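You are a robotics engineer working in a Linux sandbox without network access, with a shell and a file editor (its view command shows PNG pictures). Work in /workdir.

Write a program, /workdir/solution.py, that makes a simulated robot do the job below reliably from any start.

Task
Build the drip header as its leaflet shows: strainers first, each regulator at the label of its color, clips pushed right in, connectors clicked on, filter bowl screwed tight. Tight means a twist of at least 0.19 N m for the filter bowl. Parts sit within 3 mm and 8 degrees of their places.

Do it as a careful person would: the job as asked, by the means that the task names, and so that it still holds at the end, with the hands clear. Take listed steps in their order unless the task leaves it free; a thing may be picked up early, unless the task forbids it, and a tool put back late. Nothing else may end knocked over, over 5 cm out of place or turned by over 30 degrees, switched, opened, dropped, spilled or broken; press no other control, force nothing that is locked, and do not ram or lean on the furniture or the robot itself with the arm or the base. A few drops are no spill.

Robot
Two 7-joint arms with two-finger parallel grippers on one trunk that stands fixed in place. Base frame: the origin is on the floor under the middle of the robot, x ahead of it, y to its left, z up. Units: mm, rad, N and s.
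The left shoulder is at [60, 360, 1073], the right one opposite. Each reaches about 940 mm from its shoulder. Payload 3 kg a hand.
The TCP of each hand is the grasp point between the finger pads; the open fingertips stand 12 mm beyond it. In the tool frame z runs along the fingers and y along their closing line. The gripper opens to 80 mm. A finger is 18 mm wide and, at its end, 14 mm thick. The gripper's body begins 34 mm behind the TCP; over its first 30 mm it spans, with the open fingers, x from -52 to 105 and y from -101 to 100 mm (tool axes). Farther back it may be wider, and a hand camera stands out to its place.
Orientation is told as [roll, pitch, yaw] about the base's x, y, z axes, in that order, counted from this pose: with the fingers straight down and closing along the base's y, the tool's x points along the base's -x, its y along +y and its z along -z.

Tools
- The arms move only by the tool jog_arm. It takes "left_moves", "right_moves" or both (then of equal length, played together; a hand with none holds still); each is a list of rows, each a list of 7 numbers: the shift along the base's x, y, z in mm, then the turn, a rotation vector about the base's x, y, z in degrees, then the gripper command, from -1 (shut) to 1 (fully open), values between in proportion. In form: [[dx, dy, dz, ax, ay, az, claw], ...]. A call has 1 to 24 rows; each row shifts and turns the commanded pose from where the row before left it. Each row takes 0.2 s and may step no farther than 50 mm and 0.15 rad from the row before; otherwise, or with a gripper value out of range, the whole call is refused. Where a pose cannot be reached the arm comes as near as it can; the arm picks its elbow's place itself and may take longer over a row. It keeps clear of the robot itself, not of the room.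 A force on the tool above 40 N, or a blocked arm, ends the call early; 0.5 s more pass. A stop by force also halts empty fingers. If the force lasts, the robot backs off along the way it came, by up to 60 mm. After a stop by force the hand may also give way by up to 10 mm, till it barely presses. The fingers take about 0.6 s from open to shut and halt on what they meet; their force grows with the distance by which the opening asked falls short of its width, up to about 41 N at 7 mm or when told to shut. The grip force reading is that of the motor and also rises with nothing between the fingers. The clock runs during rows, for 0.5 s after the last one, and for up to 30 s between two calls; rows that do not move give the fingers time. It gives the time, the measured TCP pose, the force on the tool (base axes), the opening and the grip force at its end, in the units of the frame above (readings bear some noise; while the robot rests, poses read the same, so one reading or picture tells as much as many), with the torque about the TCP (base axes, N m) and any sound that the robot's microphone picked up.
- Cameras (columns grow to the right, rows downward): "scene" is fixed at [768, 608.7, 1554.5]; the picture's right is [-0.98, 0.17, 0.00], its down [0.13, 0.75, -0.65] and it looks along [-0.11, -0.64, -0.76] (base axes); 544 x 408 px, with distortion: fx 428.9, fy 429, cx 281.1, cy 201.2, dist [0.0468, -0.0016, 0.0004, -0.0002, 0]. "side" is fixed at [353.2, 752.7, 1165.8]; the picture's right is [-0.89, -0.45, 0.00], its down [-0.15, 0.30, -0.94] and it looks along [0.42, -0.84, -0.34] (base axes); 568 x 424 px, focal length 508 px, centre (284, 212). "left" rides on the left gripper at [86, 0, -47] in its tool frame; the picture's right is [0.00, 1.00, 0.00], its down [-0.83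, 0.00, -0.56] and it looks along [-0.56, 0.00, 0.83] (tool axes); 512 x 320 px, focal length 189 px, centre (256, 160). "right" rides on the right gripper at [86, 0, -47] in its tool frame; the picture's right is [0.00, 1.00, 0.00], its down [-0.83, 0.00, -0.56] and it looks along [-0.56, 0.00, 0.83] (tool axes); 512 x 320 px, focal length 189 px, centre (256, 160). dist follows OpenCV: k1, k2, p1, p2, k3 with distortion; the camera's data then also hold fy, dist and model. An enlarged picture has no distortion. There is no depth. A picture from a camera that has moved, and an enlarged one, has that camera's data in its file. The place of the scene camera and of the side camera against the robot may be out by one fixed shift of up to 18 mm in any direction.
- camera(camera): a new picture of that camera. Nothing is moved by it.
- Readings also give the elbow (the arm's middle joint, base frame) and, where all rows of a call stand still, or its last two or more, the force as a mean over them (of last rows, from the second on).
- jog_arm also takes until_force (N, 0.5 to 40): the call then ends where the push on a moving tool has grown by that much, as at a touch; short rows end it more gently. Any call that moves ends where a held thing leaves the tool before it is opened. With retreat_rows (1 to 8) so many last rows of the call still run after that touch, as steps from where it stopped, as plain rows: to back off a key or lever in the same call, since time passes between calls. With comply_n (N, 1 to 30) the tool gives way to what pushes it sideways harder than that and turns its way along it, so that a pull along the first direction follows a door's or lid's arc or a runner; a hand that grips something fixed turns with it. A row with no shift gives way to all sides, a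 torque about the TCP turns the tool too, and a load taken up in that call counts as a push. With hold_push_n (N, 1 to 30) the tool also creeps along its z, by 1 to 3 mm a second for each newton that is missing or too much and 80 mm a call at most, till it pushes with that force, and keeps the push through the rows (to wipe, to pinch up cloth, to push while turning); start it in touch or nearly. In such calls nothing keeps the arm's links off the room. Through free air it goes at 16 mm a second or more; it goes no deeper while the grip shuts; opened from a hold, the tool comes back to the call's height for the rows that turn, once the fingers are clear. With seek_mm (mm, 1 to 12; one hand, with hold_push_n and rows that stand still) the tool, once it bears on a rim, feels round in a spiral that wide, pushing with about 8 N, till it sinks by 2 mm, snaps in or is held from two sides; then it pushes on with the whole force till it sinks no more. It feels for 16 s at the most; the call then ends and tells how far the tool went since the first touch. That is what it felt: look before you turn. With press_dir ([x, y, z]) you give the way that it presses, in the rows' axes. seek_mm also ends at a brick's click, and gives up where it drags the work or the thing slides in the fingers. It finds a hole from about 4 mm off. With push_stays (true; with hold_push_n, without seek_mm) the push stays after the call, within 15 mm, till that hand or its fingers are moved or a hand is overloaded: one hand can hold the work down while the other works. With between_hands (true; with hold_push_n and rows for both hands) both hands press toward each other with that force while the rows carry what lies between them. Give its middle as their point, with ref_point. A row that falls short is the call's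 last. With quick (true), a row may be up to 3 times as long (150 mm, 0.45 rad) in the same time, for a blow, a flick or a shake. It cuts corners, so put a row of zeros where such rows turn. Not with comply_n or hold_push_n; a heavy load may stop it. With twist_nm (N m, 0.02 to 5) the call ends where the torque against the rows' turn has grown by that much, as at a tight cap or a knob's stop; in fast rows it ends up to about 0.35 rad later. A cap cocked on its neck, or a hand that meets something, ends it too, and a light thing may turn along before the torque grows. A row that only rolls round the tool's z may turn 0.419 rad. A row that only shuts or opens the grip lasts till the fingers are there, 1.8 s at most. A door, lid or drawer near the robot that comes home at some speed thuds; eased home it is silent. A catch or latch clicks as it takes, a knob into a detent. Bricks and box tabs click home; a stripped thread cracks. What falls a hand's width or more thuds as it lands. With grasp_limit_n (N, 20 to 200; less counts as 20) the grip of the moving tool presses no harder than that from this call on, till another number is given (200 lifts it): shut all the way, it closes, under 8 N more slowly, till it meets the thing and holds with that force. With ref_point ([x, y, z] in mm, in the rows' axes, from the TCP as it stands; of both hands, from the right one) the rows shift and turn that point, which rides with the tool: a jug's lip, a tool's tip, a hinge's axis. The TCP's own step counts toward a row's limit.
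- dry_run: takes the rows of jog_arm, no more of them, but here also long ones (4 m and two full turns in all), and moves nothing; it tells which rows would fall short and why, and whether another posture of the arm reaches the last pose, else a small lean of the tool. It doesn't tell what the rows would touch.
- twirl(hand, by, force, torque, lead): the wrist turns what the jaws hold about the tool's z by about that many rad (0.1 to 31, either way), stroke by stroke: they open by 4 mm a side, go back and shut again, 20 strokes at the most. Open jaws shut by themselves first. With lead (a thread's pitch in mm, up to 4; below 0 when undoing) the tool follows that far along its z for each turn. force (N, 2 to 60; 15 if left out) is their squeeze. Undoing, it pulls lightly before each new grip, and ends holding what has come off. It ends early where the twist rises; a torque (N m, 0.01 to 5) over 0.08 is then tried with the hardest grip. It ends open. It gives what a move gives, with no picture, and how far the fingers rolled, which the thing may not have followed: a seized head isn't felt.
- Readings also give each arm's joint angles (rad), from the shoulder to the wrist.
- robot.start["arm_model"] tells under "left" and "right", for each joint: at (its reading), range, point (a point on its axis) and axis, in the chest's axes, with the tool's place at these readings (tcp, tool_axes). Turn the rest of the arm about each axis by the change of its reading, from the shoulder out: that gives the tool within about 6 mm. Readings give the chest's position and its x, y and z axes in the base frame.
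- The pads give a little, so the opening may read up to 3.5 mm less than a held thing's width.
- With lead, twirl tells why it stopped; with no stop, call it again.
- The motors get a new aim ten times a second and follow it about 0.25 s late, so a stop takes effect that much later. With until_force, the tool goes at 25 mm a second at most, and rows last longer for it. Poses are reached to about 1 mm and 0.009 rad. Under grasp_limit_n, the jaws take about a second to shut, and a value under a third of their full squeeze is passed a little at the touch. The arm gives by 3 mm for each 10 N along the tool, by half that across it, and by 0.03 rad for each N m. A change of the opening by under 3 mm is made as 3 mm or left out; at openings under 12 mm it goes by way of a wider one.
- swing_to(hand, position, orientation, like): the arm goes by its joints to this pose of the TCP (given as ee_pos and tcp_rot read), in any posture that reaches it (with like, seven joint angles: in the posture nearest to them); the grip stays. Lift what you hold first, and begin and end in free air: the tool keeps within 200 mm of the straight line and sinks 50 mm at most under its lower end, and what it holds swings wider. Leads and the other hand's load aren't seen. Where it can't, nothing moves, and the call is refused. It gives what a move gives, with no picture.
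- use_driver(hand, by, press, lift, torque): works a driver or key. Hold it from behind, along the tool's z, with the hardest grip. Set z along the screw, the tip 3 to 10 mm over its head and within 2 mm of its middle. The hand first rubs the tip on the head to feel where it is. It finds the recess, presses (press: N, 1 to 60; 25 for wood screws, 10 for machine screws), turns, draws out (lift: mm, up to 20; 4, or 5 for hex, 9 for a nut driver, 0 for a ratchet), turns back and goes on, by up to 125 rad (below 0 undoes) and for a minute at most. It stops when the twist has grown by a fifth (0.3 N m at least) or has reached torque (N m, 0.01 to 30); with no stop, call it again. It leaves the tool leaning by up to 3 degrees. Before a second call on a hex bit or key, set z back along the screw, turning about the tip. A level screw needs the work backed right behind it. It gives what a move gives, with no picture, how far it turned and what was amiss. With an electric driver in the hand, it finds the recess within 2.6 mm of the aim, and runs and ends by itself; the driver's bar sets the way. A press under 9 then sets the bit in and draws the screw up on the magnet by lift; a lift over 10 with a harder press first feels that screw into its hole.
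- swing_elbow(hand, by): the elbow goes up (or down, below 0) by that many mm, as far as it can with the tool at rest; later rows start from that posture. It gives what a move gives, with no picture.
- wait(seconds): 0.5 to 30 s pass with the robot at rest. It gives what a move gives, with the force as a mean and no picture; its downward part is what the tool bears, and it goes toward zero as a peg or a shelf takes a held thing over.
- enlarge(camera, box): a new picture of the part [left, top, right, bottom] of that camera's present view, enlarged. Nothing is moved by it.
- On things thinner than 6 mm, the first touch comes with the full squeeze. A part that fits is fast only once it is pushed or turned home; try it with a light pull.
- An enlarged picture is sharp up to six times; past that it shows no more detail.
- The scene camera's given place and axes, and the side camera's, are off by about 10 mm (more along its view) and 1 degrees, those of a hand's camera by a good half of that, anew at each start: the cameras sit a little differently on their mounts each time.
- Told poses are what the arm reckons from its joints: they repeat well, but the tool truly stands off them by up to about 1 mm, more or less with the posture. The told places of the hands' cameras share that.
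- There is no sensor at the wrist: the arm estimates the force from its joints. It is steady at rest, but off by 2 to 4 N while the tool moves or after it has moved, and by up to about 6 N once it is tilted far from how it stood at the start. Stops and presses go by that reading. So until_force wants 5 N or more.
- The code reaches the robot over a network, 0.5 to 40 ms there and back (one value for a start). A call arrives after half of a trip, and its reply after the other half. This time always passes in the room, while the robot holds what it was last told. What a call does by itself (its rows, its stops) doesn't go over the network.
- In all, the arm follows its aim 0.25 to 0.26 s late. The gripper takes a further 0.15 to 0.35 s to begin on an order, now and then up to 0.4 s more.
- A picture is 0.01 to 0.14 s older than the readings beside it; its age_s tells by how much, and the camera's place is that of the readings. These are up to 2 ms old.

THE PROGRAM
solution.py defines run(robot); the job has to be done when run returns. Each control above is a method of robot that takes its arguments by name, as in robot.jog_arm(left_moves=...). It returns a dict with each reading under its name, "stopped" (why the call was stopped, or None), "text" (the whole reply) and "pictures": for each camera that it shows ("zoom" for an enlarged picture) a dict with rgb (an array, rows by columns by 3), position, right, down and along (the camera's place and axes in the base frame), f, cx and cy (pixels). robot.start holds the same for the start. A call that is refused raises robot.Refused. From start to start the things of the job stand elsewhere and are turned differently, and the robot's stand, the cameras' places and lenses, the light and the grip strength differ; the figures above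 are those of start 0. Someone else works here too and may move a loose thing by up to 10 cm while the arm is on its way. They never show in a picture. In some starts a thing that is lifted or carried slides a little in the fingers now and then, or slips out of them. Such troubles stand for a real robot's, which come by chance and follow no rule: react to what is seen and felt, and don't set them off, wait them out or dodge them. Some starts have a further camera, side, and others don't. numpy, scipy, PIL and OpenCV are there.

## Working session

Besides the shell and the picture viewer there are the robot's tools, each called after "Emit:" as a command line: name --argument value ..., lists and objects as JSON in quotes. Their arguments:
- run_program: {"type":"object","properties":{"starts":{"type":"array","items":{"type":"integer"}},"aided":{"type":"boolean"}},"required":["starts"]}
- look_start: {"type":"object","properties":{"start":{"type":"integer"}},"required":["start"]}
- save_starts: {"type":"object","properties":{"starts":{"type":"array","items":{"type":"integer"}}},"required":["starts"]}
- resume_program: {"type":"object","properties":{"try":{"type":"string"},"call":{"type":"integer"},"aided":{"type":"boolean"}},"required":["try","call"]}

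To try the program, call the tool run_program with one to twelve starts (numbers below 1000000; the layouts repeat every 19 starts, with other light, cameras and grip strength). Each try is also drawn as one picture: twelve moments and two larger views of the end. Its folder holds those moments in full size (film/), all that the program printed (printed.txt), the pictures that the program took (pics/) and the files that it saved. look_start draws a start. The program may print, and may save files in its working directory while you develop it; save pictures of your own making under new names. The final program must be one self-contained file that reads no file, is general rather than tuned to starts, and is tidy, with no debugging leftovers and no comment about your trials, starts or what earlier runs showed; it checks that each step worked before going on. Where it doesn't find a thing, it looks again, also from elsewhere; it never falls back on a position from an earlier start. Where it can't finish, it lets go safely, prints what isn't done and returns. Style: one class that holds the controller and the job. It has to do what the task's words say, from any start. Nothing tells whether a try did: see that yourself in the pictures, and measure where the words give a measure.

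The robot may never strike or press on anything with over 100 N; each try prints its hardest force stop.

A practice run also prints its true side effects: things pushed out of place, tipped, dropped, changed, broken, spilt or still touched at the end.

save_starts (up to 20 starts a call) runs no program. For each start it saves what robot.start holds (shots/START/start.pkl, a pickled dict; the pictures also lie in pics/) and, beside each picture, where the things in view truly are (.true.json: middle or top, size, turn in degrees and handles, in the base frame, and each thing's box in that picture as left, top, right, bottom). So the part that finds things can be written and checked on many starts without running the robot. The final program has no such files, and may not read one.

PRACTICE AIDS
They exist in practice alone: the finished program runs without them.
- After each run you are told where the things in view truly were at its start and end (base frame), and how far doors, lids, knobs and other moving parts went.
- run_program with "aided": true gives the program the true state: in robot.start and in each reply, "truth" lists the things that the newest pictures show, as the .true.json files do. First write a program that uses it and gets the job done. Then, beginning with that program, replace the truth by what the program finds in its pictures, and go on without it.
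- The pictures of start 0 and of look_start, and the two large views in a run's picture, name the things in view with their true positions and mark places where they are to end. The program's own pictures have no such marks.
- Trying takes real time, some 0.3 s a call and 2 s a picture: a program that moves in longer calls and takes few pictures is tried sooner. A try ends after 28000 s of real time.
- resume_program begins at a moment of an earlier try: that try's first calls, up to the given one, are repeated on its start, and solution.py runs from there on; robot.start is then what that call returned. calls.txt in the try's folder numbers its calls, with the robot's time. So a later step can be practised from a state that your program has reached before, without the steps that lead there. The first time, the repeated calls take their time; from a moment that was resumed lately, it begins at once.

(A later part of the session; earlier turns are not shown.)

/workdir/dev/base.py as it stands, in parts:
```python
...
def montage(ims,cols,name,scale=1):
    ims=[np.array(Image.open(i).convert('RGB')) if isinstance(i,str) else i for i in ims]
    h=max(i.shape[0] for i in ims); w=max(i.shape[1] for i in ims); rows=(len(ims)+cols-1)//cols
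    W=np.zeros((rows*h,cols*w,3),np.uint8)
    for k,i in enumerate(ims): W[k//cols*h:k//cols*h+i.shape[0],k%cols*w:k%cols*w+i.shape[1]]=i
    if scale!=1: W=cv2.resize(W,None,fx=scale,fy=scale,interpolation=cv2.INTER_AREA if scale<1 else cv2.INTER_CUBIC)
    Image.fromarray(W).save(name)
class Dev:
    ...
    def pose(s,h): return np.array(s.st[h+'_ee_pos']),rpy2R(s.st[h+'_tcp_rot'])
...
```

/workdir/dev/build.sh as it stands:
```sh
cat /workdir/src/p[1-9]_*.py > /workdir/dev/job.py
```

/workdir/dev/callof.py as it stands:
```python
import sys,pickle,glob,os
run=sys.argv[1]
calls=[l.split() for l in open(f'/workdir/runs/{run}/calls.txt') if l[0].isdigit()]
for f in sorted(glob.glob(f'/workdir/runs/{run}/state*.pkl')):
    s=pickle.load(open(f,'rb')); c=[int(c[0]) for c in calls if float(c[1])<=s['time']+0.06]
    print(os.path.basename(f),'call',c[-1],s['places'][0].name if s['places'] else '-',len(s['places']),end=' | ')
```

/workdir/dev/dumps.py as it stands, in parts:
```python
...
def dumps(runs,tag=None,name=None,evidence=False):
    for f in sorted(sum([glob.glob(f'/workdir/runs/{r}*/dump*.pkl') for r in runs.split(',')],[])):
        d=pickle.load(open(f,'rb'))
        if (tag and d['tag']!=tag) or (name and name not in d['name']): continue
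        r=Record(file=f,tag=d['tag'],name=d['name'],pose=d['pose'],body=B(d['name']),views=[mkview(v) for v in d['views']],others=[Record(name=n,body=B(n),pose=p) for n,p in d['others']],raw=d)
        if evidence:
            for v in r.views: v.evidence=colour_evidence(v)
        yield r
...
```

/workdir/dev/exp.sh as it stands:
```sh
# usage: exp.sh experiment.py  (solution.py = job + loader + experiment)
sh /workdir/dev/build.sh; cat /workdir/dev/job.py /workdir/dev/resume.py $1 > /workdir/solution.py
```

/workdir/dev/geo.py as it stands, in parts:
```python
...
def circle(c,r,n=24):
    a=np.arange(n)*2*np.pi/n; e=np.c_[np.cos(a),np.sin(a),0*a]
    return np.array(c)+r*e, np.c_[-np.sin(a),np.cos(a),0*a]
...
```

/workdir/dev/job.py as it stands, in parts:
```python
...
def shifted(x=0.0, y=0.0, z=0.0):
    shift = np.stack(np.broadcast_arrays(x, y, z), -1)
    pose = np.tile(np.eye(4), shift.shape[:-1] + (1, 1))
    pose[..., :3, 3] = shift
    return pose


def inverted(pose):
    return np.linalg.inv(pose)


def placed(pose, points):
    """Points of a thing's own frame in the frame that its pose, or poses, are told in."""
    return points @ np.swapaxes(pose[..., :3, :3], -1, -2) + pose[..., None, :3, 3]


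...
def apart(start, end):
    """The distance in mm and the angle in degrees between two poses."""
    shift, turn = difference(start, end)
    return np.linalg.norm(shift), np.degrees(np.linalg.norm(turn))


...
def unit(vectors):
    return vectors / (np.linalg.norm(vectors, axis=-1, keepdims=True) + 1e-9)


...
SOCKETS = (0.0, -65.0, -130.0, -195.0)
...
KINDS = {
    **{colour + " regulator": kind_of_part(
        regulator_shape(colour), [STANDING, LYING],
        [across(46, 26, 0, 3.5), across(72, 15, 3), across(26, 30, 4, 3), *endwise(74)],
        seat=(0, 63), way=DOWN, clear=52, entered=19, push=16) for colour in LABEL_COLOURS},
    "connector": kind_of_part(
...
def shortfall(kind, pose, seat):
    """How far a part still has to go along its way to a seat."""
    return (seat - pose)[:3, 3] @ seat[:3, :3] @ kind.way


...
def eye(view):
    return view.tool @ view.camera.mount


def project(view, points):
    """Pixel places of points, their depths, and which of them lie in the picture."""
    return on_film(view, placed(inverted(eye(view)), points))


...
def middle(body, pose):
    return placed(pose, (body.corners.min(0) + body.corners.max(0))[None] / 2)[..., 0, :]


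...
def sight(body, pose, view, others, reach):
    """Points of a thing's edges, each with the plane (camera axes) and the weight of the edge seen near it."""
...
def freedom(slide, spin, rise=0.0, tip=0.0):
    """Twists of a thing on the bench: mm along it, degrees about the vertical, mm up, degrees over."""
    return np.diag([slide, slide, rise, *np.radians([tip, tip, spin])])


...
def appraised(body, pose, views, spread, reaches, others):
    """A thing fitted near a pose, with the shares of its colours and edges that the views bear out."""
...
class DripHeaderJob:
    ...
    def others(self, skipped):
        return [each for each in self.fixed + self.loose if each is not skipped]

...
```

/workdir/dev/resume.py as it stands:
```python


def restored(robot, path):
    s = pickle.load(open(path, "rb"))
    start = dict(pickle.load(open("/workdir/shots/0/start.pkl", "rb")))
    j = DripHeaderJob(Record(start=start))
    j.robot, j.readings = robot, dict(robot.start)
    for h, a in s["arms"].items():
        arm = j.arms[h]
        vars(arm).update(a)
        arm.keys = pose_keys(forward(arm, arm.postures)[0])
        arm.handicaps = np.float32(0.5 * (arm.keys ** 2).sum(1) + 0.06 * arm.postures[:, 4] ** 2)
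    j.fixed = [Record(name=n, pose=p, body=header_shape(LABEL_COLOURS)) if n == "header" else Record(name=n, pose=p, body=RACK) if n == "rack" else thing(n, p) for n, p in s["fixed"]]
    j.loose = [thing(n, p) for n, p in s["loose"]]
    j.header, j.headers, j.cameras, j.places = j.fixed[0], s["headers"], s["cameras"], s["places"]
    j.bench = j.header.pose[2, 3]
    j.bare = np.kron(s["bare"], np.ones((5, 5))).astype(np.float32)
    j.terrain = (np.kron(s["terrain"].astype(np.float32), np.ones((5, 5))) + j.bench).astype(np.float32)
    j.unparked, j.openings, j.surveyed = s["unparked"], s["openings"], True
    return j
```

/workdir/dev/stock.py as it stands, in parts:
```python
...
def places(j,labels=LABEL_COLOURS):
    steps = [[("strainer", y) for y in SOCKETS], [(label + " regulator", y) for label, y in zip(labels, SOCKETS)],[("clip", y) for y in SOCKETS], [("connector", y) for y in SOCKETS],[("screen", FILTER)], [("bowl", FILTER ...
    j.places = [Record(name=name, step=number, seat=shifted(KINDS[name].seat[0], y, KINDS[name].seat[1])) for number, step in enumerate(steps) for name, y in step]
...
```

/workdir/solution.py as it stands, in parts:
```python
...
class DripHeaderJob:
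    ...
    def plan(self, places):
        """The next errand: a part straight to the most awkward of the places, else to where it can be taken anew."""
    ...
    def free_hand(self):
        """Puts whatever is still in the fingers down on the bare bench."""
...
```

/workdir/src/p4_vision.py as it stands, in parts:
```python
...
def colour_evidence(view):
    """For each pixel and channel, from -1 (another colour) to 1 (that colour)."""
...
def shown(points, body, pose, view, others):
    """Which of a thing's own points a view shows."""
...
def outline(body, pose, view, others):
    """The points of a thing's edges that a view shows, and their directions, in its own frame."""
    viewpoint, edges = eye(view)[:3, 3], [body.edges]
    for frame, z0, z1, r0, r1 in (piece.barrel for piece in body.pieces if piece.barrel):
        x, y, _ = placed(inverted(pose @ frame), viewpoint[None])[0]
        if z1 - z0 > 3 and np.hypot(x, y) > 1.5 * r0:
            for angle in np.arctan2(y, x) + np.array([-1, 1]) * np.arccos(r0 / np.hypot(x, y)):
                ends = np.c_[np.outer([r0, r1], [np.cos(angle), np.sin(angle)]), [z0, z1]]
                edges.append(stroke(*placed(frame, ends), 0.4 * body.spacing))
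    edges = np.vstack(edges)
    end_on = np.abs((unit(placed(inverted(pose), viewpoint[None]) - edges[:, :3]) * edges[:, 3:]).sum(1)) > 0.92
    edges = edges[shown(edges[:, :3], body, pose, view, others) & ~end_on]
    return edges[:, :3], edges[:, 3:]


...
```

```bash
cd /workdir && grep -v "^connector\|^screen\|^bowl\|^ turn\|regulator 1\|^clip" runs/034_start44/log.txt | awk '/SETBACK/{n++} {a[NR]=$0} /SETBACK/&&n<=3{for(i=(NR-12>last?NR-12:last+1);i<=NR;i++)print a[i]; last=NR; print "--"}' | cut -c1-210; echo ======; grep -v "^connector\|^screen\|^bowl\|^ turn\|regulator 1\|^clip" runs/034_start38/log.txt | awk '/SETBACK/{n++} {a[NR]=$0} /SETBACK/&&n<=1{for(i=(NR-14>last?NR-14:last+1);i<=NR;i++)print a[i]; last=NR; print "--"; c=6; next} c>0{print; c--}' | cut -c1-210
```

```text
('green', 'red', 'yellow', 'blue')
rack [ 755.36 -350.7   739.97] 0.87 0.64
strainer 4 [613. 246. 770.] 1.00 0.63/0.69 [751. 182. 769.] 1.00 0.65/0.59 [675. 201. 770.] 1.00 0.56/0.60 [608. 152. 769.] 1.00 0.61/0.54
ERRAND 118.8 insert strainer right 0.02 0.0 6.8 [608.09 151.8  794.97] [ 0.42  0.39 -0.82] [ 0.54  0.2  -0.82]
 hover [ 0.73 -0.64 -0.1 ] [ 0. -0. -0.] 0.53 0.8
 hover [ 0.73 -0.76  0.13] [-0. -0. -0.] 0.65 0.84
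 grip 5.7 36.4
 grip 5.7 36.1
 held [-0.3   0.26  0.52] [-0.18 -0.37 -0.13] 0.66
 base [-0.02 -0.25 -0.7 ] 0.84
 eased 6.74 [ 1.2 -0.3  0.3]
 seated 0.1:0.25/0.63 4.5:0.27/0.65 10.3:0.10/0.59 14.7:0.11/0.69 [0.63 0.42 0.14] [-0.   -0.01 -0.  ]
SETBACK 183.2 the strainer is not at its place
--
 eased 44.04 [-1.5  0.9  0.3]
 grip 5.9 36.4
 held [ 3.47 -0.22 -8.52] [-0.26  0.53 -0.19] 0.68
 base [0.31 0.17 0.11] 0.9
 eased 50.18 [-1.2  0.7  3.6]
 grip 5.9 35.9
 held [ 3.68  0.14 -2.58] [-0.08 -1.38 -0.07] 0.73
 base [-0.    0.27  0.13] 0.93
 eased 54.11 [-1.7  1.9  2.5]
 grip 5.9 35.8
 held [ 2.08  0.08 -1.43] [-0.01 -0.77 -0.02] 0.75
 base [0.09 0.09 0.09] 0.93
SETBACK 326.6 the left arm fell short
--
SETBACK 331.1 the left arm fell short
--
======
 eased 6.36 [-0.4  0.  -1.3]
 seated 0.5:0.26/0.74 4.7:0.28/0.78 10.1:0.10/0.65 14.4:0.16/0.59 [ 0.   -0.11  0.46] [ 0.01  0.   -0.  ]
ERRAND 221.6 insert strainer left 0.02 -65.0 6.8 [621.16 308.94 795.04] [-0.57  0.05 -0.82] [ 0.5  -0.29 -0.82]
 hover [-0.04 -0.48  0.32] [-0.  0. -0.] 0.55 0.81
 hover [-0.11 -0.48  0.77] [-0.    0.   -0.01] 0.64 0.83
 grip 5.6 36.1
 grip 5.6 36.2
 held [ 0.17 -0.65  0.98] [-0.29  0.25 -0.2 ] 0.66
 base [-0.13  0.49  0.26] 0.86
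 eased 5.84 [-2.3  0.8  0.2]
 seated 0.8:0.27/0.65 5.2:0.27/0.63 9.5:0.27/0.74 15.1:0.10/0.48 [-0.4   0.6   0.79] [-0.01 -0.    0.  ]
 grip 5.3 35.9
 eased 9.37 [-3.4 -1.5  5.2]
 seated 1.0:0.27/0.59 5.4:0.27/0.59 9.6:0.26/0.65 14.6:0.20/0.52 [-0.43  0.35  0.97] [-0.01 -0.   -0.  ]
SETBACK 281.8 the strainer is not at its place
--
 seated 0.8:0.27/0.70 5.1:0.27/0.72 9.4:0.26/0.76 14.5:0.18/0.67 [-0.37  0.57  0.8 ] [-0.01 -0.01 -0.  ]
strainer 1 [715. 183. 769.] 1.00 0.62/0.59
ERRAND 342.7 insert strainer right 0.04 -130.0 6.8 [715.2  182.85 795.04] [ 0.52  0.25 -0.82] [ 0.54  0.2  -0.82]
 hover [-0.1  -0.23  0.19] [-0. -0. -0.] 0.52 0.89
 hover [-0.19 -0.19  1.21] [-0.  0. -0.] 0.61 0.91
 grip 5.4 35.8
```

```bash
cd /workdir && grep -v "^connector\|^screen\|^bowl\|^ turn\|regulator 1\|^clip" runs/034_start44/log.txt | sed -n '/SETBACK 183/,/insert green/p' | cut -c1-200; ls runs/034_start44 | grep dump | head -30 | tr '\n' ' '
```

```text
SETBACK 183.2 the strainer is not at its place
 seated 0.3:0.26/0.54 4.7:0.28/0.59 10.2:0.15/0.52 14.6:0.18/0.56 [0.58 0.32 0.33] [ 0.   -0.01 -0.  ]
strainer 4 [613. 246. 770.] 1.00 0.66/0.73 [751. 182. 770.] 1.00 0.66/0.59 [675. 201. 770.] 1.00 0.57/0.57
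ERRAND 243.2 insert strainer left 0.03 0.0 6.8 [674.7  200.99 794.97] [-0.56  0.14 -0.82] [ 0.54 -0.2  -0.82]
 hover [0.06 0.29 0.31] [0.   0.   0.01] 0.55 0.86
 hover [0.03 0.22 0.62] [-0.    0.    0.02] 0.64 0.88
 grip 5.7 35.8
 grip 5.7 35.7
 held [ 0.37  0.07 -0.3 ] [ 0.18 -0.82  0.12] 0.73
 base [-0.13  0.13  0.1 ] 0.9
 eased 44.04 [-1.5  0.9  0.3]
 grip 5.9 36.4
 held [ 3.47 -0.22 -8.52] [-0.26  0.53 -0.19] 0.68
 base [0.31 0.17 0.11] 0.9
 eased 50.18 [-1.2  0.7  3.6]
 grip 5.9 35.9
 held [ 3.68  0.14 -2.58] [-0.08 -1.38 -0.07] 0.73
 base [-0.    0.27  0.13] 0.93
 eased 54.11 [-1.7  1.9  2.5]
 grip 5.9 35.8
 held [ 2.08  0.08 -1.43] [-0.01 -0.77 -0.02] 0.75
 base [0.09 0.09 0.09] 0.93
SETBACK 326.6 the left arm fell short
SETBACK 331.1 the left arm fell short
 seated 0.2:0.27/0.89 4.7:0.28/0.83 9.1:0.26/0.85 14.5:0.13/0.61 [0.13 0.23 0.19] [-0.01 -0.01  0.  ]
strainer 3 [613. 246. 770.] 1.00 0.66/0.69 [630. 369. 770.] 1.00 0.59/0.68 [751. 182. 770.] 1.00 0.66/0.59
ERRAND 414.9 insert strainer left 0.02 -65.0 6.8 [629.84 369.35 794.97] [-0.57  0.   -0.82] [ 0.5  -0.29 -0.82]
 hover [-0.23 -0.01  0.18] [-0.    0.   -0.01] 0.57 0.84
 hover [-0.19 -0.    0.41] [-0. -0. -0.] 0.69 0.9
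 grip 5.9 36.0
 grip 5.9 35.6
 held [ 0.14 -0.15 -0.04] [-0.    0.17 -0.01] 0.71
 base [0.15 0.32 0.3 ] 0.91
 eased 5.9 [-1.2  0.5 -0.1]
 seated -0.0:0.26/0.78 4.3:0.27/0.83 10.6:0.04/0.59 14.9:0.08/0.61 [ 0.22  0.18 -0.03] [-0.    0.01 -0.  ]
ERRAND 487.1 insert strainer right 0.02 -195.0 6.8 [612.76 246.28 794.97] [ 0.4   0.41 -0.82] [ 0.56  0.1  -0.82]
 hover [ 0.65 -1.05  0.06] [-0.  0.  0.] 0.53 0.79
 hover [ 0.66 -1.09 -0.  ] [-0.    0.    0.01] 0.64 0.85
 grip 5.6 36.3
 grip 5.6 35.8
 held [ 0.33 -0.19  0.93] [ 0.05 -0.3   0.03] 0.63
 base [-0.05  0.07  0.18] 0.75
 eased 6.28 [ 2.8 -0.5  0.2]
 seated 0.8:0.26/0.69 5.1:0.28/0.74 9.3:0.28/0.76 14.7:0.24/0.57 [-0.39 -0.29  0.85] [ 0. -0. -0.]
ERRAND 540.6 insert strainer left 0.08 -130.0 6.8 [751.28 182.35 794.97] [ 0.57 -0.04 -0.82] [ 0.5  -0.29 -0.82]
 hover [ 0.06 -0.04  0.05] [ 0.  0. -0.] 0.53 0.89
 hover [-0.   -0.11  0.15] [0.   0.   0.01] 0.61 0.92
 grip 5.3 35.6
 grip 5.3 36.1
 held [0.09 0.12 0.48] [-0.15 -0.23 -0.12] 0.81
 base [-0.1   0.01  0.25] 0.9
 eased 6.21 [-1.   1.3  1.4]
 seated 0.6:0.26/0.74 4.8:0.27/0.65 9.2:0.28/0.70 14.8:0.09/0.61 [-0.25  0.09  0.57] [-0.    0.01 -0.  ]
ERRAND 585.4 insert green regulator right 0.15 0.0 26 [ 867.03 -424.31  785.97] [ 0.54 -0.19 -0.82] [ 0.37 -0.44 -0.82]
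dump001.pkl dump002.pkl dump003.pkl dump004.pkl dump005.pkl dump006.pkl dump007.pkl dump008.pkl dump009.pkl dump010.pkl dump011.pkl dump012.pkl dump013.pkl dump014.pkl dump015.pkl dump016.pkl dump017.pkl dump018.pkl dump019.pkl dump020.pkl dump021.pkl dump022.pkl dump023.pkl dump024.pkl dump025.pkl dump026.pkl dump027.pkl dump028.pkl dump029.pkl dump030.pkl 
```

```bash
cd /workdir && cat > /tmp/h2.py <<'EOF'
from dumps import *
ims=[]
D=[d for d in dumps('034_start44','seated','strainer',True)][:3]+[d for d in dumps('034_start38','seated','strainer',True)][2:5]
for d in D:
    v=d.views[0]; f=appraised(d.body,d.pose,[v],freedom(1.5,3,2,2),(3,2,1.5,1,1),d.others)
    k=4; im=cv2.resize(v.rgb,None,fx=k,fy=k,interpolation=cv2.INTER_CUBIC); im2=im.copy()
    _,pts,normals,trust=sight(d.body,f.pose,v,d.others,1)
    local=placed(inverted(eye(v))@f.pose,pts); miss=(normals*local).sum(1); met=(np.abs(miss)<.64)&(trust>0)
    for u,m,t in zip(project(v,placed(f.pose,pts))[0],met,trust): cv2.circle(im2,tuple(np.round((u*k-.5)*8).astype(int).tolist()),14,(0,255,0) if m else (255,0,0) if t>0 else (0,128,255),-1,cv2.LINE_AA,3)
    x,y=(project(v,middle(d.body,d.pose)[None])[0][0]*k).astype(int)
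    ims.append(np.hstack([np.pad(i,((400,400),(400,400),(0,0)))[y+400-200:y+400+200,x+400-170:x+400+170] for i in (im,im2)])); print(d.file,f.edges,len(pts))
montage(ims,2,'/tmp/a.png')
EOF
dev/py /tmp/h2.py
```

```text
/workdir/runs/034_start44/dump003.pkl 0.6296296296296297 54
/workdir/runs/034_start44/dump004.pkl 0.5370370370370371 54
/workdir/runs/034_start44/dump010.pkl 0.8703703703703703 54
/workdir/runs/034_start38/dump009.pkl 0.6481481481481481 54
/workdir/runs/034_start38/dump010.pkl 0.6111111111111112 54
/workdir/runs/034_start38/dump011.pkl 0.7037037037037037 54
```

View /tmp/a.png

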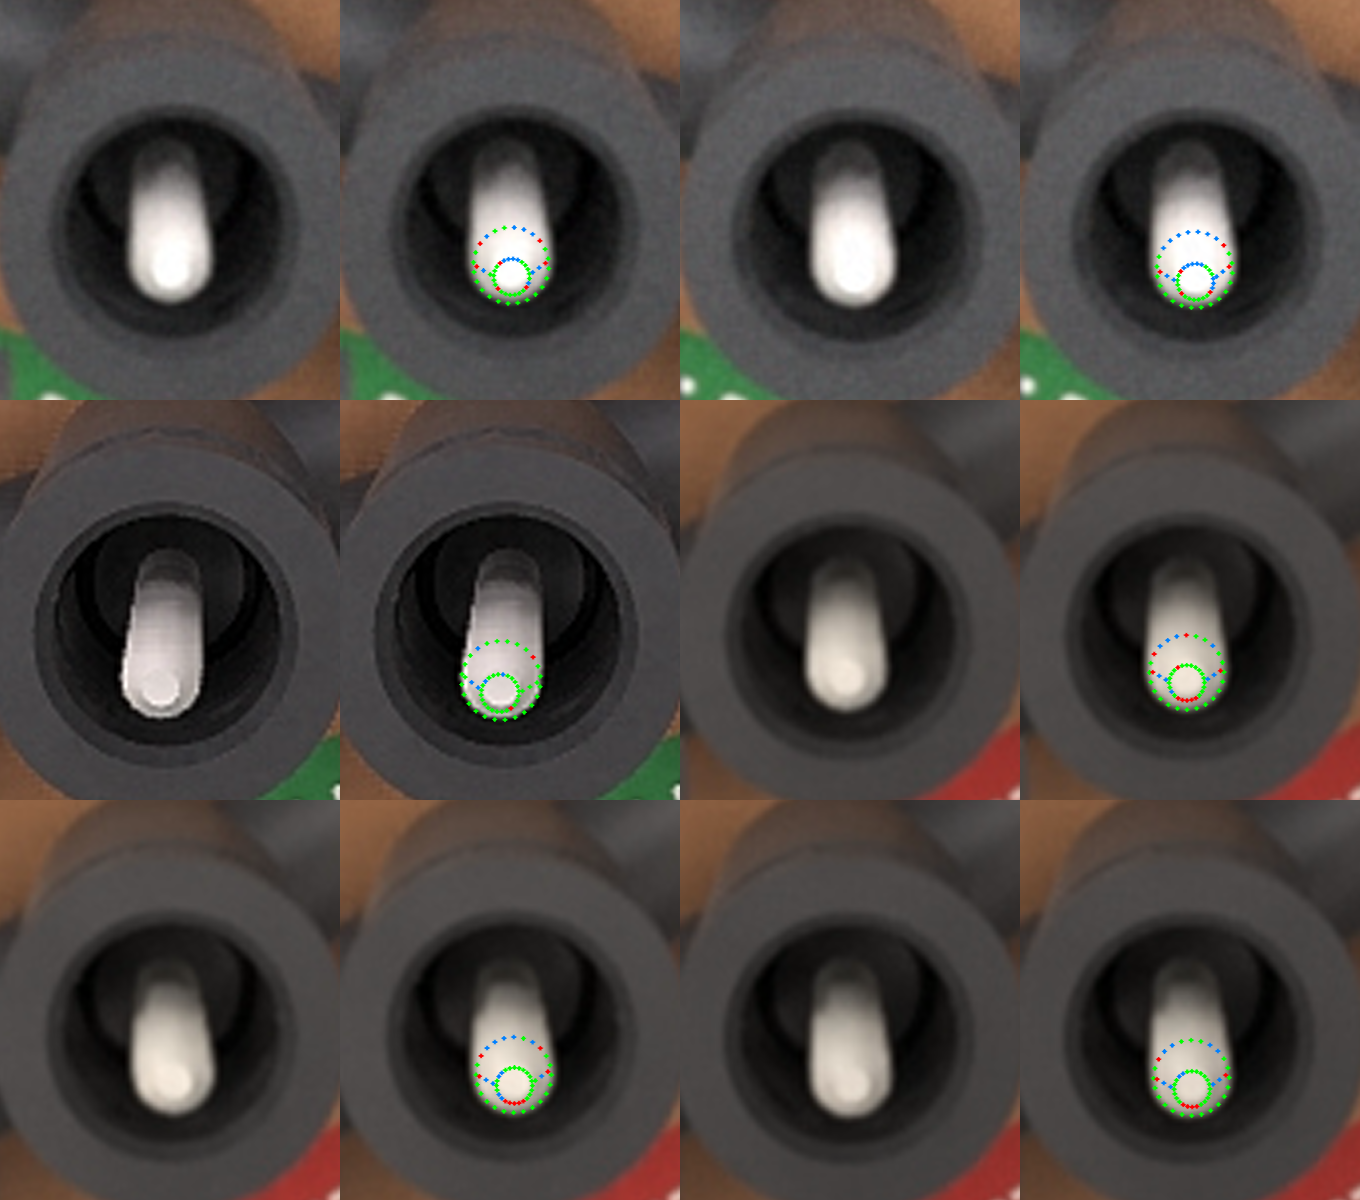

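```bash
cd /workdir && python3 - <<'EOF'
def sub(p,a,b,n=1):
    s=open(p).read(); assert s.count(a)==n,(a,s.count(a)); open(p,'w').write(s.replace(a,b))
V='src/p4_vision.py'
sub(V,'''    end_on = np.abs((unit(placed(inverted(pose), viewpoint[None]) - edges[:, :3]) * edges[:, 3:]).sum(1)) > 0.92
    edges = edges[shown(edges[:, :3], body, pose, view, others) & ~end_on]
''','''    edges = edges[shown(edges[:, :3], body, pose, view, others)]
    spots = (project(view, placed(pose, edges[:, :3]))[0] - project(view, pose[None, :3, 3])[0]) / view.f
    spots *= np.linalg.norm(viewpoint - pose[:3, 3]) / (0.4 * body.spacing)
    edges = edges[np.unique(spots.round() @ (1, 1000), return_index=True)[1]]
''')
EOF
sh dev/build.sh; cat > /tmp/c1.py <<'EOF'
from dumps import *
from multiprocessing import Pool
R=list(dumps('022,028,029,034','seated'))
def best(d,seat,others):
    kind=KINDS[d.name]
    fits=[appraised(d.body,seat@shifted(*-g*kind.way),d.views,freedom(1.5,3,2,2),(3,2,1.5,1,1),others) for g in (0,5,10,15)]
    f=max(fits,key=lambda f:f.merit-abs(shortfall(kind,f.pose,seat))/100); return f.colours,f.edges,shortfall(kind,f.pose,seat)
def one(i):
    d=R[i]; d.views[0].evidence=colour_evidence(d.views[0]); out=[(d.name.split()[-1],1,d.file[14:],*best(d,d.pose,d.others))]
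    H=d.others[0].pose; y=(inverted(H)@d.pose)[1,3]
    if d.name not in('screen','bowl'):
        for s in SOCKETS:
            seat=d.pose@shifted(y=s-round(y/65)*65)
            if 60<abs(s-y)<70 and not any(o.name.split()[-1]==d.name.split()[-1] and apart(o.pose,seat)[0]<20 for o in d.others) and project(d.views[0],middle(d.body,seat)[None])[2][0]:
                out.append((d.name.split()[-1],0,d.file[14:],*best(d,seat,d.others)))
    del d.views[0].evidence
    return out
with Pool(2) as p: T=sum(p.map(one,range(len(R))),[])
for n in('strainer','regulator','clip','connector','screen','bowl'):
    for k in(1,0):
        A=np.array([t[3:] for t in T if t[0]==n and t[1]==k])
        if len(A): print(n,k,len(A),'colours',np.percentile(A[:,0],(0,5,50,95,100)),'edges',np.percentile(A[:,1],(0,5,50,95,100)),'gap',np.percentile(A[:,2],(0,5,50,95,100)))
for t in T:
    if (t[1] and (t[4]<.68 or t[3]<.18 or t[5]>KINDS['red regulator' if t[0]=='regulator' else t[0]].short+2.5)) or (not t[1] and t[4]>.5 and t[3]>.1): print(t[:3],np.round(t[3:],2))
EOF
dev/py /tmp/c1.py
```

```text
strainer 1 124 colours [-0.31  0.25  0.27  0.33  0.39] edges [0.36 0.72 0.86 0.93 0.98] gap [-0.31  0.12  0.65  5.   10.09]
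strainer 0 93 colours [-0.35 -0.34 -0.3  -0.1   0.3 ] edges [0.   0.28 0.43 0.64 0.96] gap [-1.84 -0.28  1.12  9.98 15.61]
regulator 1 113 colours [-0.72  0.58  0.63  0.73  0.75] edges [0.54 0.83 0.87 0.99 1.  ] gap [-1.18 -0.15  0.48  1.88  5.54]
regulator 0 73 colours [-0.76 -0.71 -0.5  -0.24  0.  ] edges [0.32 0.36 0.47 0.62 0.67] gap [-0.96 -0.52  0.51 12.07 14.76]
clip 1 116 colours [-0.7  -0.49  0.59  0.65  0.72] edges [0.28 0.47 0.97 1.   1.  ] gap [-0.85 -0.61 -0.09  0.79  6.04]
clip 0 89 colours [-0.76 -0.73 -0.69 -0.61 -0.5 ] edges [0.27 0.36 0.44 0.61 0.69] gap [-2.51 -1.56 -0.79  3.33 14.77]
connector 1 114 colours [-0.79 -0.75  0.61  0.68  0.74] edges [0.31 0.59 0.97 0.99 1.  ] gap [-1.07 -0.39  0.18  0.86  1.77]
connector 0 27 colours [-0.8  -0.78 -0.64 -0.1  -0.08] edges [0.22 0.29 0.55 0.83 0.98] gap [-0.91 -0.9   0.35 15.39 16.34]
screen 1 26 colours [0.75 0.76 0.78 0.8  0.8 ] edges [0.88 0.9  0.93 0.98 0.98] gap [0.76 0.85 1.48 2.73 4.03]
bowl 1 54 colours [-0.21  0.19  0.54  0.62  0.67] edges [0.34 0.76 0.94 1.   1.  ] gap [-1.05 -0.81  0.03  1.12  1.49]
('strainer', 1, '022_start20/dump003.pkl') [0.26 0.87 9.17]
('strainer', 0, '022_start20/dump006.pkl') [ 0.3   0.59 -1.84]
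('strainer', 1, '022_start24/dump012.pkl') [0.27 0.91 9.1 ]
('clip', 1, '022_start24/dump026.pkl') [-0.44  0.5  -0.4 ]
('connector', 1, '022_start53/dump049.pkl') [-0.76  0.63  0.51]
('screen', 1, '028_start29/dump060.pkl') [0.77 0.96 2.9 ]
('connector', 1, '028_start39/dump053.pkl') [-0.75  0.51  0.59]
('bowl', 1, '028_start43/dump058.pkl') [-0.21  0.56 -0.21]
('strainer', 1, '028_start45/dump018.pkl') [-0.29  0.62 -0.1 ]
('bowl', 1, '028_start45/dump067.pkl') [-0.21  0.63  0.33]
('clip', 1, '029_start21/dump030.pkl') [-0.54  0.29 -0.31]
('clip', 1, '029_start23/dump029.pkl') [-0.5   0.28  0.07]
('strainer', 1, '029_start25/dump002.pkl') [-0.31  0.54 10.09]
('strainer', 1, '029_start25/dump031.pkl') [0.02 0.36 4.43]
('strainer', 1, '029_start25/dump032.pkl') [0.03 0.36 4.74]
('regulator', 1, '029_start25/dump046.pkl') [-0.72  0.64  5.54]
('clip', 1, '029_start25/dump064.pkl') [-0.66  0.35 -0.65]
('screen', 1, '029_start35/dump057.pkl') [0.75 0.97 4.03]
('clip', 1, '029_start37/dump027.pkl') [-0.49  0.5   0.96]
('clip', 1, '029_start37/dump042.pkl') [-0.59  0.4   0.15]
('clip', 1, '029_start37/dump045.pkl') [0.68 0.94 6.04]
('clip', 1, '029_start50/dump045.pkl') [-0.7   0.36 -0.1 ]
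('connector', 1, '029_start50/dump071.pkl') [-0.79  0.43  0.37]
('clip', 1, '034_start38/dump037.pkl') [-0.66  0.35 -0.85]
('connector', 1, '034_start38/dump042.pkl') [-0.77  0.64  0.81]
('connector', 1, '034_start38/dump055.pkl') [-0.44  0.53  0.68]
('regulator', 1, '034_start40/dump024.pkl') [0.58 0.88 3.03]
('strainer', 1, '034_start44/dump003.pkl') [0.26 0.63 0.38]
('strainer', 1, '034_start44/dump004.pkl') [0.26 0.59 0.5 ]
('connector', 1, '034_start44/dump056.pkl') [-0.47  0.63  0.16]
('connector', 1, '034_start69/dump055.pkl') [-0.32  0.78  0.35]
('regulator', 1, '034_start71/dump028.pkl') [-0.55  0.54 -1.18]
('connector', 1, '034_start71/dump061.pkl') [-0.77  0.32 -0.06]
('connector', 1, '034_start71/dump063.pkl') [-0.75  0.34  1.21]
('connector', 1, '034_start71/dump065.pkl') [-0.78  0.31  0.65]
('bowl', 1, '034_start71/dump075.pkl') [-0.01  0.34 -0.02]
```

```bash
cd /workdir && awk '$2>300 && $2<345' runs/034_start44/calls.txt | tr '\n' ';'; cat > /tmp/e.py <<'EOF'


def run(robot):
    print(robot.start["text"])
EOF
sh dev/exp.sh /tmp/e.py
```

```text
123 300.2 s jog_arm;124 301.1 s jog_arm;125 302.0 s jog_arm;126 302.0 s enlarge;127 304.4 s jog_arm;128 305.2 s jog_arm;129 306.1 s jog_arm;130 307.7 s jog_arm;131 308.8 s jog_arm;132 308.8 s enlarge;133 312.2 s jog_arm;134 313.1 s jog_arm;135 314.0 s jog_arm;136 315.4 s jog_arm;137 316.3 s jog_arm;138 316.3 s enlarge;139 318.5 s jog_arm;140 319.4 s jog_arm;141 320.4 s jog_arm;142 321.7 s jog_arm;143 322.6 s jog_arm;144 322.6 s enlarge;145 324.8 s jog_arm;146 325.7 s jog_arm;147 326.6 s jog_arm;148 327.9 s jog_arm;149 329.3 s jog_arm;150 330.2 s jog_arm;151 331.1 s jog_arm;152 332.4 s jog_arm;153 334.0 s jog_arm;154 334.9 s jog_arm;155 340.2 s jog_arm;156 341.3 s jog_arm;157 342.8 s jog_arm;
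```

Emit:
resume_program --try "034_start44" --call 151

```text
start 44: the program ran to its end; ended at 331 s after 0 calls; force stops 0; side effects: drip strainer is still touched; picture: runs/035_start44/film.png
truly, at the start (base frame, mm): mesh strainer middle [608.0, 152.0, 769.0], turned -108.0 degrees; green flow regulator middle [871.0, -425.0, 777.0], turned -10.0 degrees; locking clip middle [659.0, 80.0, 749.0], turned -110.0 degrees; mesh strainer middle [675.0, 201.0, 769.0], turned -93.0 degrees; red flow regulator middle [735.0, -263.0, 767.0], turned 144.0 degrees; locking clip middle [645.0, 12.0, 749.0], turned -149.0 degrees; mesh strainer middle [751.0, 182.0, 769.0], turned 159.0 degrees; yellow flow regulator middle [825.0, -340.0, 777.0], turned -47.0 degrees; locking clip middle [682.0, -77.0, 749.0], turned 170.0 degrees; mesh strainer middle [613.0, 246.0, 769.0], turned 148.0 degrees; blue flow regulator middle [769.0, -483.0, 754.0], turned -176.0 degrees; locking clip middle [617.0, -147.0, 749.0], turned -93.0 degrees; filter screen middle [930.0, 279.0, 770.0], turned -176.0 degrees; hose connector middle [585.0, -248.0, 753.0], turned 63.0 degrees; hose connector middle [681.0, -286.0, 753.0], turned 22.0 degrees; hose connector middle [640.0, -383.0, 753.0], turned -82.0 degrees
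truly, at the end (base frame, mm): mesh strainer middle [774.0, -4.0, 813.0], turned -131.0 degrees; green flow regulator middle [871.0, -425.0, 777.0], turned -10.0 degrees; locking clip middle [659.0, 80.0, 749.0], turned -110.0 degrees; mesh strainer middle [774.0, -5.0, 871.0], turned 81.0 degrees; red flow regulator middle [735.0, -263.0, 767.0], turned 144.0 degrees; locking clip middle [645.0, 12.0, 749.0], turned -149.0 degrees; mesh strainer middle [751.0, 182.0, 769.0], turned 159.0 degrees; yellow flow regulator middle [825.0, -340.0, 777.0], turned -47.0 degrees; locking clip middle [682.0, -77.0, 749.0], turned 170.0 degrees; mesh strainer middle [613.0, 246.0, 769.0], turned 148.0 degrees; blue flow regulator middle [769.0, -483.0, 754.0], turned -176.0 degrees; locking clip middle [617.0, -147.0, 749.0], turned -93.0 degrees; filter screen middle [930.0, 279.0, 770.0], turned -176.0 degrees; hose connector middle [585.0, -248.0, 753.0], turned 63.0 degrees; hose connector middle [681.0, -286.0, 753.0], turned 22.0 degrees; hose connector middle [640.0, -383.0, 753.0], turned -82.0 degrees
time: 331.1
left_ee_pos: [772.6, -4.3, 879.9]
left_tcp_rot: [-0.003, 0.655, 2.796]
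left_force: [-1.6, 0.4, 5.6]
left_wrist_torque: [0.01, -0.31, -0.09]
left_opening: 5.9
left_finger_force: 36.5
left_joint angles: [-0.002, 0.949, 0.557, 1.461, -1.293, 0.368, -2.149]
left_elbow: [357.8, 316.9, 1200.1]
right_ee_pos: [430.2, -519.6, 1060.2]
right_tcp_rot: [0.005, -0.349, 0.0]
right_force: [1.3, 1.0, 0.2]
right_wrist_torque: [-0.1, 0.09, 0.03]
right_opening: 80.0
right_finger_force: 0.1
right_joint angles: [-0.597, -0.59, 0.161, 2.756, 0.387, 0.688, -0.717]
right_elbow: [-22.0, -288.0, 1381.0]
left joints allow a turn about the tool's z of: [1.396, -5.76]
chest position: [0.1, -0.1, 1073.0]
chest axes: [[1.0, 0.0, 0.0001], [0.0, 1.0, 0.0], [-0.0001, 0.0, 1.0]]
```

```bash
cd /workdir && python3 dev/callof.py 034_start44 | tr '|' '\n' | head -3; cp runs/034_start44/solution.py /tmp/old.py; cat > /tmp/e.py <<'EOF'


def run(robot):
    j = restored(robot, "/workdir/runs/034_start44/state0243.pkl")
    orig = j.jog
    def jog(hand, rows, **o):
        r = orig(hand, rows, **o)
        if j.readings["time"] > 315:
            print(j.readings["time"], np.round(np.sum(rows, 0)[:6], 1), j.readings[hand + "_ee_pos"], j.readings[hand + "_force"], [l[:200] for l in j.readings["text"].split("\n") if "hand" in l])
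        return r
    j.jog = jog
    e = j.plan([p for p in j.places if p.step == j.places[0].step])
    try:
        e.deed(e)
    except RuntimeError as t:
        print("trouble", t)
    try:
        j.free_hand()
    except RuntimeError as t:
        print("trouble", t)
EOF
cat /tmp/old.py dev/resume.py /tmp/e.py > solution.py
```

```text
state0118.pkl call 58 strainer 18 
 state0243.pkl call 111 strainer 18 
 state0414.pkl call 192 strainer 17 
```

Emit:
resume_program --try "034_start44" --call 111

```text
start 44: the program ran to its end; ended at 274 s after 13 calls; force stops 0; side effects: none; picture: runs/036_start44/film.png
truly, at the start (base frame, mm): mesh strainer middle [608.0, 152.0, 769.0], turned -108.0 degrees; green flow regulator middle [871.0, -425.0, 777.0], turned -10.0 degrees; locking clip middle [659.0, 80.0, 749.0], turned -110.0 degrees; mesh strainer middle [675.0, 201.0, 769.0], turned -93.0 degrees; red flow regulator middle [735.0, -263.0, 767.0], turned 144.0 degrees; locking clip middle [645.0, 12.0, 749.0], turned -149.0 degrees; mesh strainer middle [751.0, 182.0, 769.0], turned 159.0 degrees; yellow flow regulator middle [825.0, -340.0, 777.0], turned -47.0 degrees; locking clip middle [682.0, -77.0, 749.0], turned 170.0 degrees; mesh strainer middle [613.0, 246.0, 769.0], turned 148.0 degrees; blue flow regulator middle [769.0, -483.0, 754.0], turned -176.0 degrees; locking clip middle [617.0, -147.0, 749.0], turned -93.0 degrees; filter screen middle [930.0, 279.0, 770.0], turned -176.0 degrees; hose connector middle [585.0, -248.0, 753.0], turned 63.0 degrees; hose connector middle [681.0, -286.0, 753.0], turned 22.0 degrees; hose connector middle [640.0, -383.0, 753.0], turned -82.0 degrees
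truly, at the end (base frame, mm): mesh strainer middle [775.0, -4.0, 813.0], turned -130.0 degrees; green flow regulator middle [871.0, -425.0, 777.0], turned -10.0 degrees; locking clip middle [659.0, 80.0, 749.0], turned -110.0 degrees; mesh strainer middle [675.0, 201.0, 769.0], turned -93.0 degrees; red flow regulator middle [735.0, -263.0, 767.0], turned 144.0 degrees; locking clip middle [645.0, 12.0, 749.0], turned -149.0 degrees; mesh strainer middle [751.0, 182.0, 769.0], turned 159.0 degrees; yellow flow regulator middle [825.0, -340.0, 777.0], turned -47.0 degrees; locking clip middle [682.0, -77.0, 749.0], turned 170.0 degrees; mesh strainer middle [692.0, 76.0, 750.0], turned 0.0 degrees; blue flow regulator middle [769.0, -483.0, 754.0], turned -176.0 degrees; locking clip middle [617.0, -147.0, 749.0], turned -93.0 degrees; filter screen middle [930.0, 279.0, 770.0], turned -176.0 degrees; hose connector middle [585.0, -248.0, 753.0], turned 63.0 degrees; hose connector middle [681.0, -286.0, 753.0], turned 22.0 degrees; hose connector middle [640.0, -383.0, 753.0], turned -82.0 degrees
trouble the right arm was stopped: stopped in row 16 (right hand): the held thing left the tool; the commanded pose is now the measured one
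```

```bash
cd /workdir && cat > solution.py <<'EOF'
def run(robot):
    print([l for l in robot.start["text"].split("\n") if not l.startswith(("right", "chest"))])
EOF
```

```text
(no output)
```

Emit:
resume_program --try "034_start44" --call 149

```text
start 44: the program ran to its end; ended at 330 s after 0 calls; force stops 0; side effects: drip strainer is still touched; picture: runs/037_start44/film.png
truly, at the start (base frame, mm): mesh strainer middle [608.0, 152.0, 769.0], turned -108.0 degrees; green flow regulator middle [871.0, -425.0, 777.0], turned -10.0 degrees; locking clip middle [659.0, 80.0, 749.0], turned -110.0 degrees; mesh strainer middle [675.0, 201.0, 769.0], turned -93.0 degrees; red flow regulator middle [735.0, -263.0, 767.0], turned 144.0 degrees; locking clip middle [645.0, 12.0, 749.0], turned -149.0 degrees; mesh strainer middle [751.0, 182.0, 769.0], turned 159.0 degrees; yellow flow regulator middle [825.0, -340.0, 777.0], turned -47.0 degrees; locking clip middle [682.0, -77.0, 749.0], turned 170.0 degrees; mesh strainer middle [613.0, 246.0, 769.0], turned 148.0 degrees; blue flow regulator middle [769.0, -483.0, 754.0], turned -176.0 degrees; locking clip middle [617.0, -147.0, 749.0], turned -93.0 degrees; filter screen middle [930.0, 279.0, 770.0], turned -176.0 degrees; hose connector middle [585.0, -248.0, 753.0], turned 63.0 degrees; hose connector middle [681.0, -286.0, 753.0], turned 22.0 degrees; hose connector middle [640.0, -383.0, 753.0], turned -82.0 degrees
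truly, at the end (base frame, mm): green flow regulator middle [871.0, -425.0, 777.0], turned -10.0 degrees; locking clip middle [659.0, 80.0, 749.0], turned -110.0 degrees; mesh strainer middle [773.0, -5.0, 870.0], turned 77.0 degrees; red flow regulator middle [735.0, -263.0, 767.0], turned 144.0 degrees; locking clip middle [645.0, 12.0, 749.0], turned -149.0 degrees; mesh strainer middle [751.0, 182.0, 769.0], turned 159.0 degrees; yellow flow regulator middle [825.0, -340.0, 777.0], turned -47.0 degrees; locking clip middle [682.0, -77.0, 749.0], turned 170.0 degrees; mesh strainer middle [613.0, 246.0, 769.0], turned 148.0 degrees; blue flow regulator middle [769.0, -483.0, 754.0], turned -176.0 degrees; locking clip middle [617.0, -147.0, 749.0], turned -93.0 degrees; filter screen middle [930.0, 279.0, 770.0], turned -176.0 degrees; hose connector middle [585.0, -248.0, 753.0], turned 63.0 degrees; hose connector middle [681.0, -286.0, 753.0], turned 22.0 degrees; hose connector middle [640.0, -383.0, 753.0], turned -82.0 degrees; hose connector middle [668.0, -527.0, 753.0], turned -89.0 degrees
['time: 329.8', 'left_ee_pos: [772.3, -4.5, 877.7]', 'left_tcp_rot: [-0.002, 0.649, 2.793]', 'left_force: [-1.1, 0.1, 20.0]', 'left_wrist_torque: [0.02, -0.38, 0.08]', 'left_opening: 5.9', 'left_finger_force: 36.5', 'left_joint angles: [-0.005, 0.956, 0.564, 1.459, -1.292, 0.37, -2.159]', 'left_elbow: [358.8, 317.9, 1198.1]', "left joints allow a turn about the tool's z of: [1.396, -5.76]"]
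```

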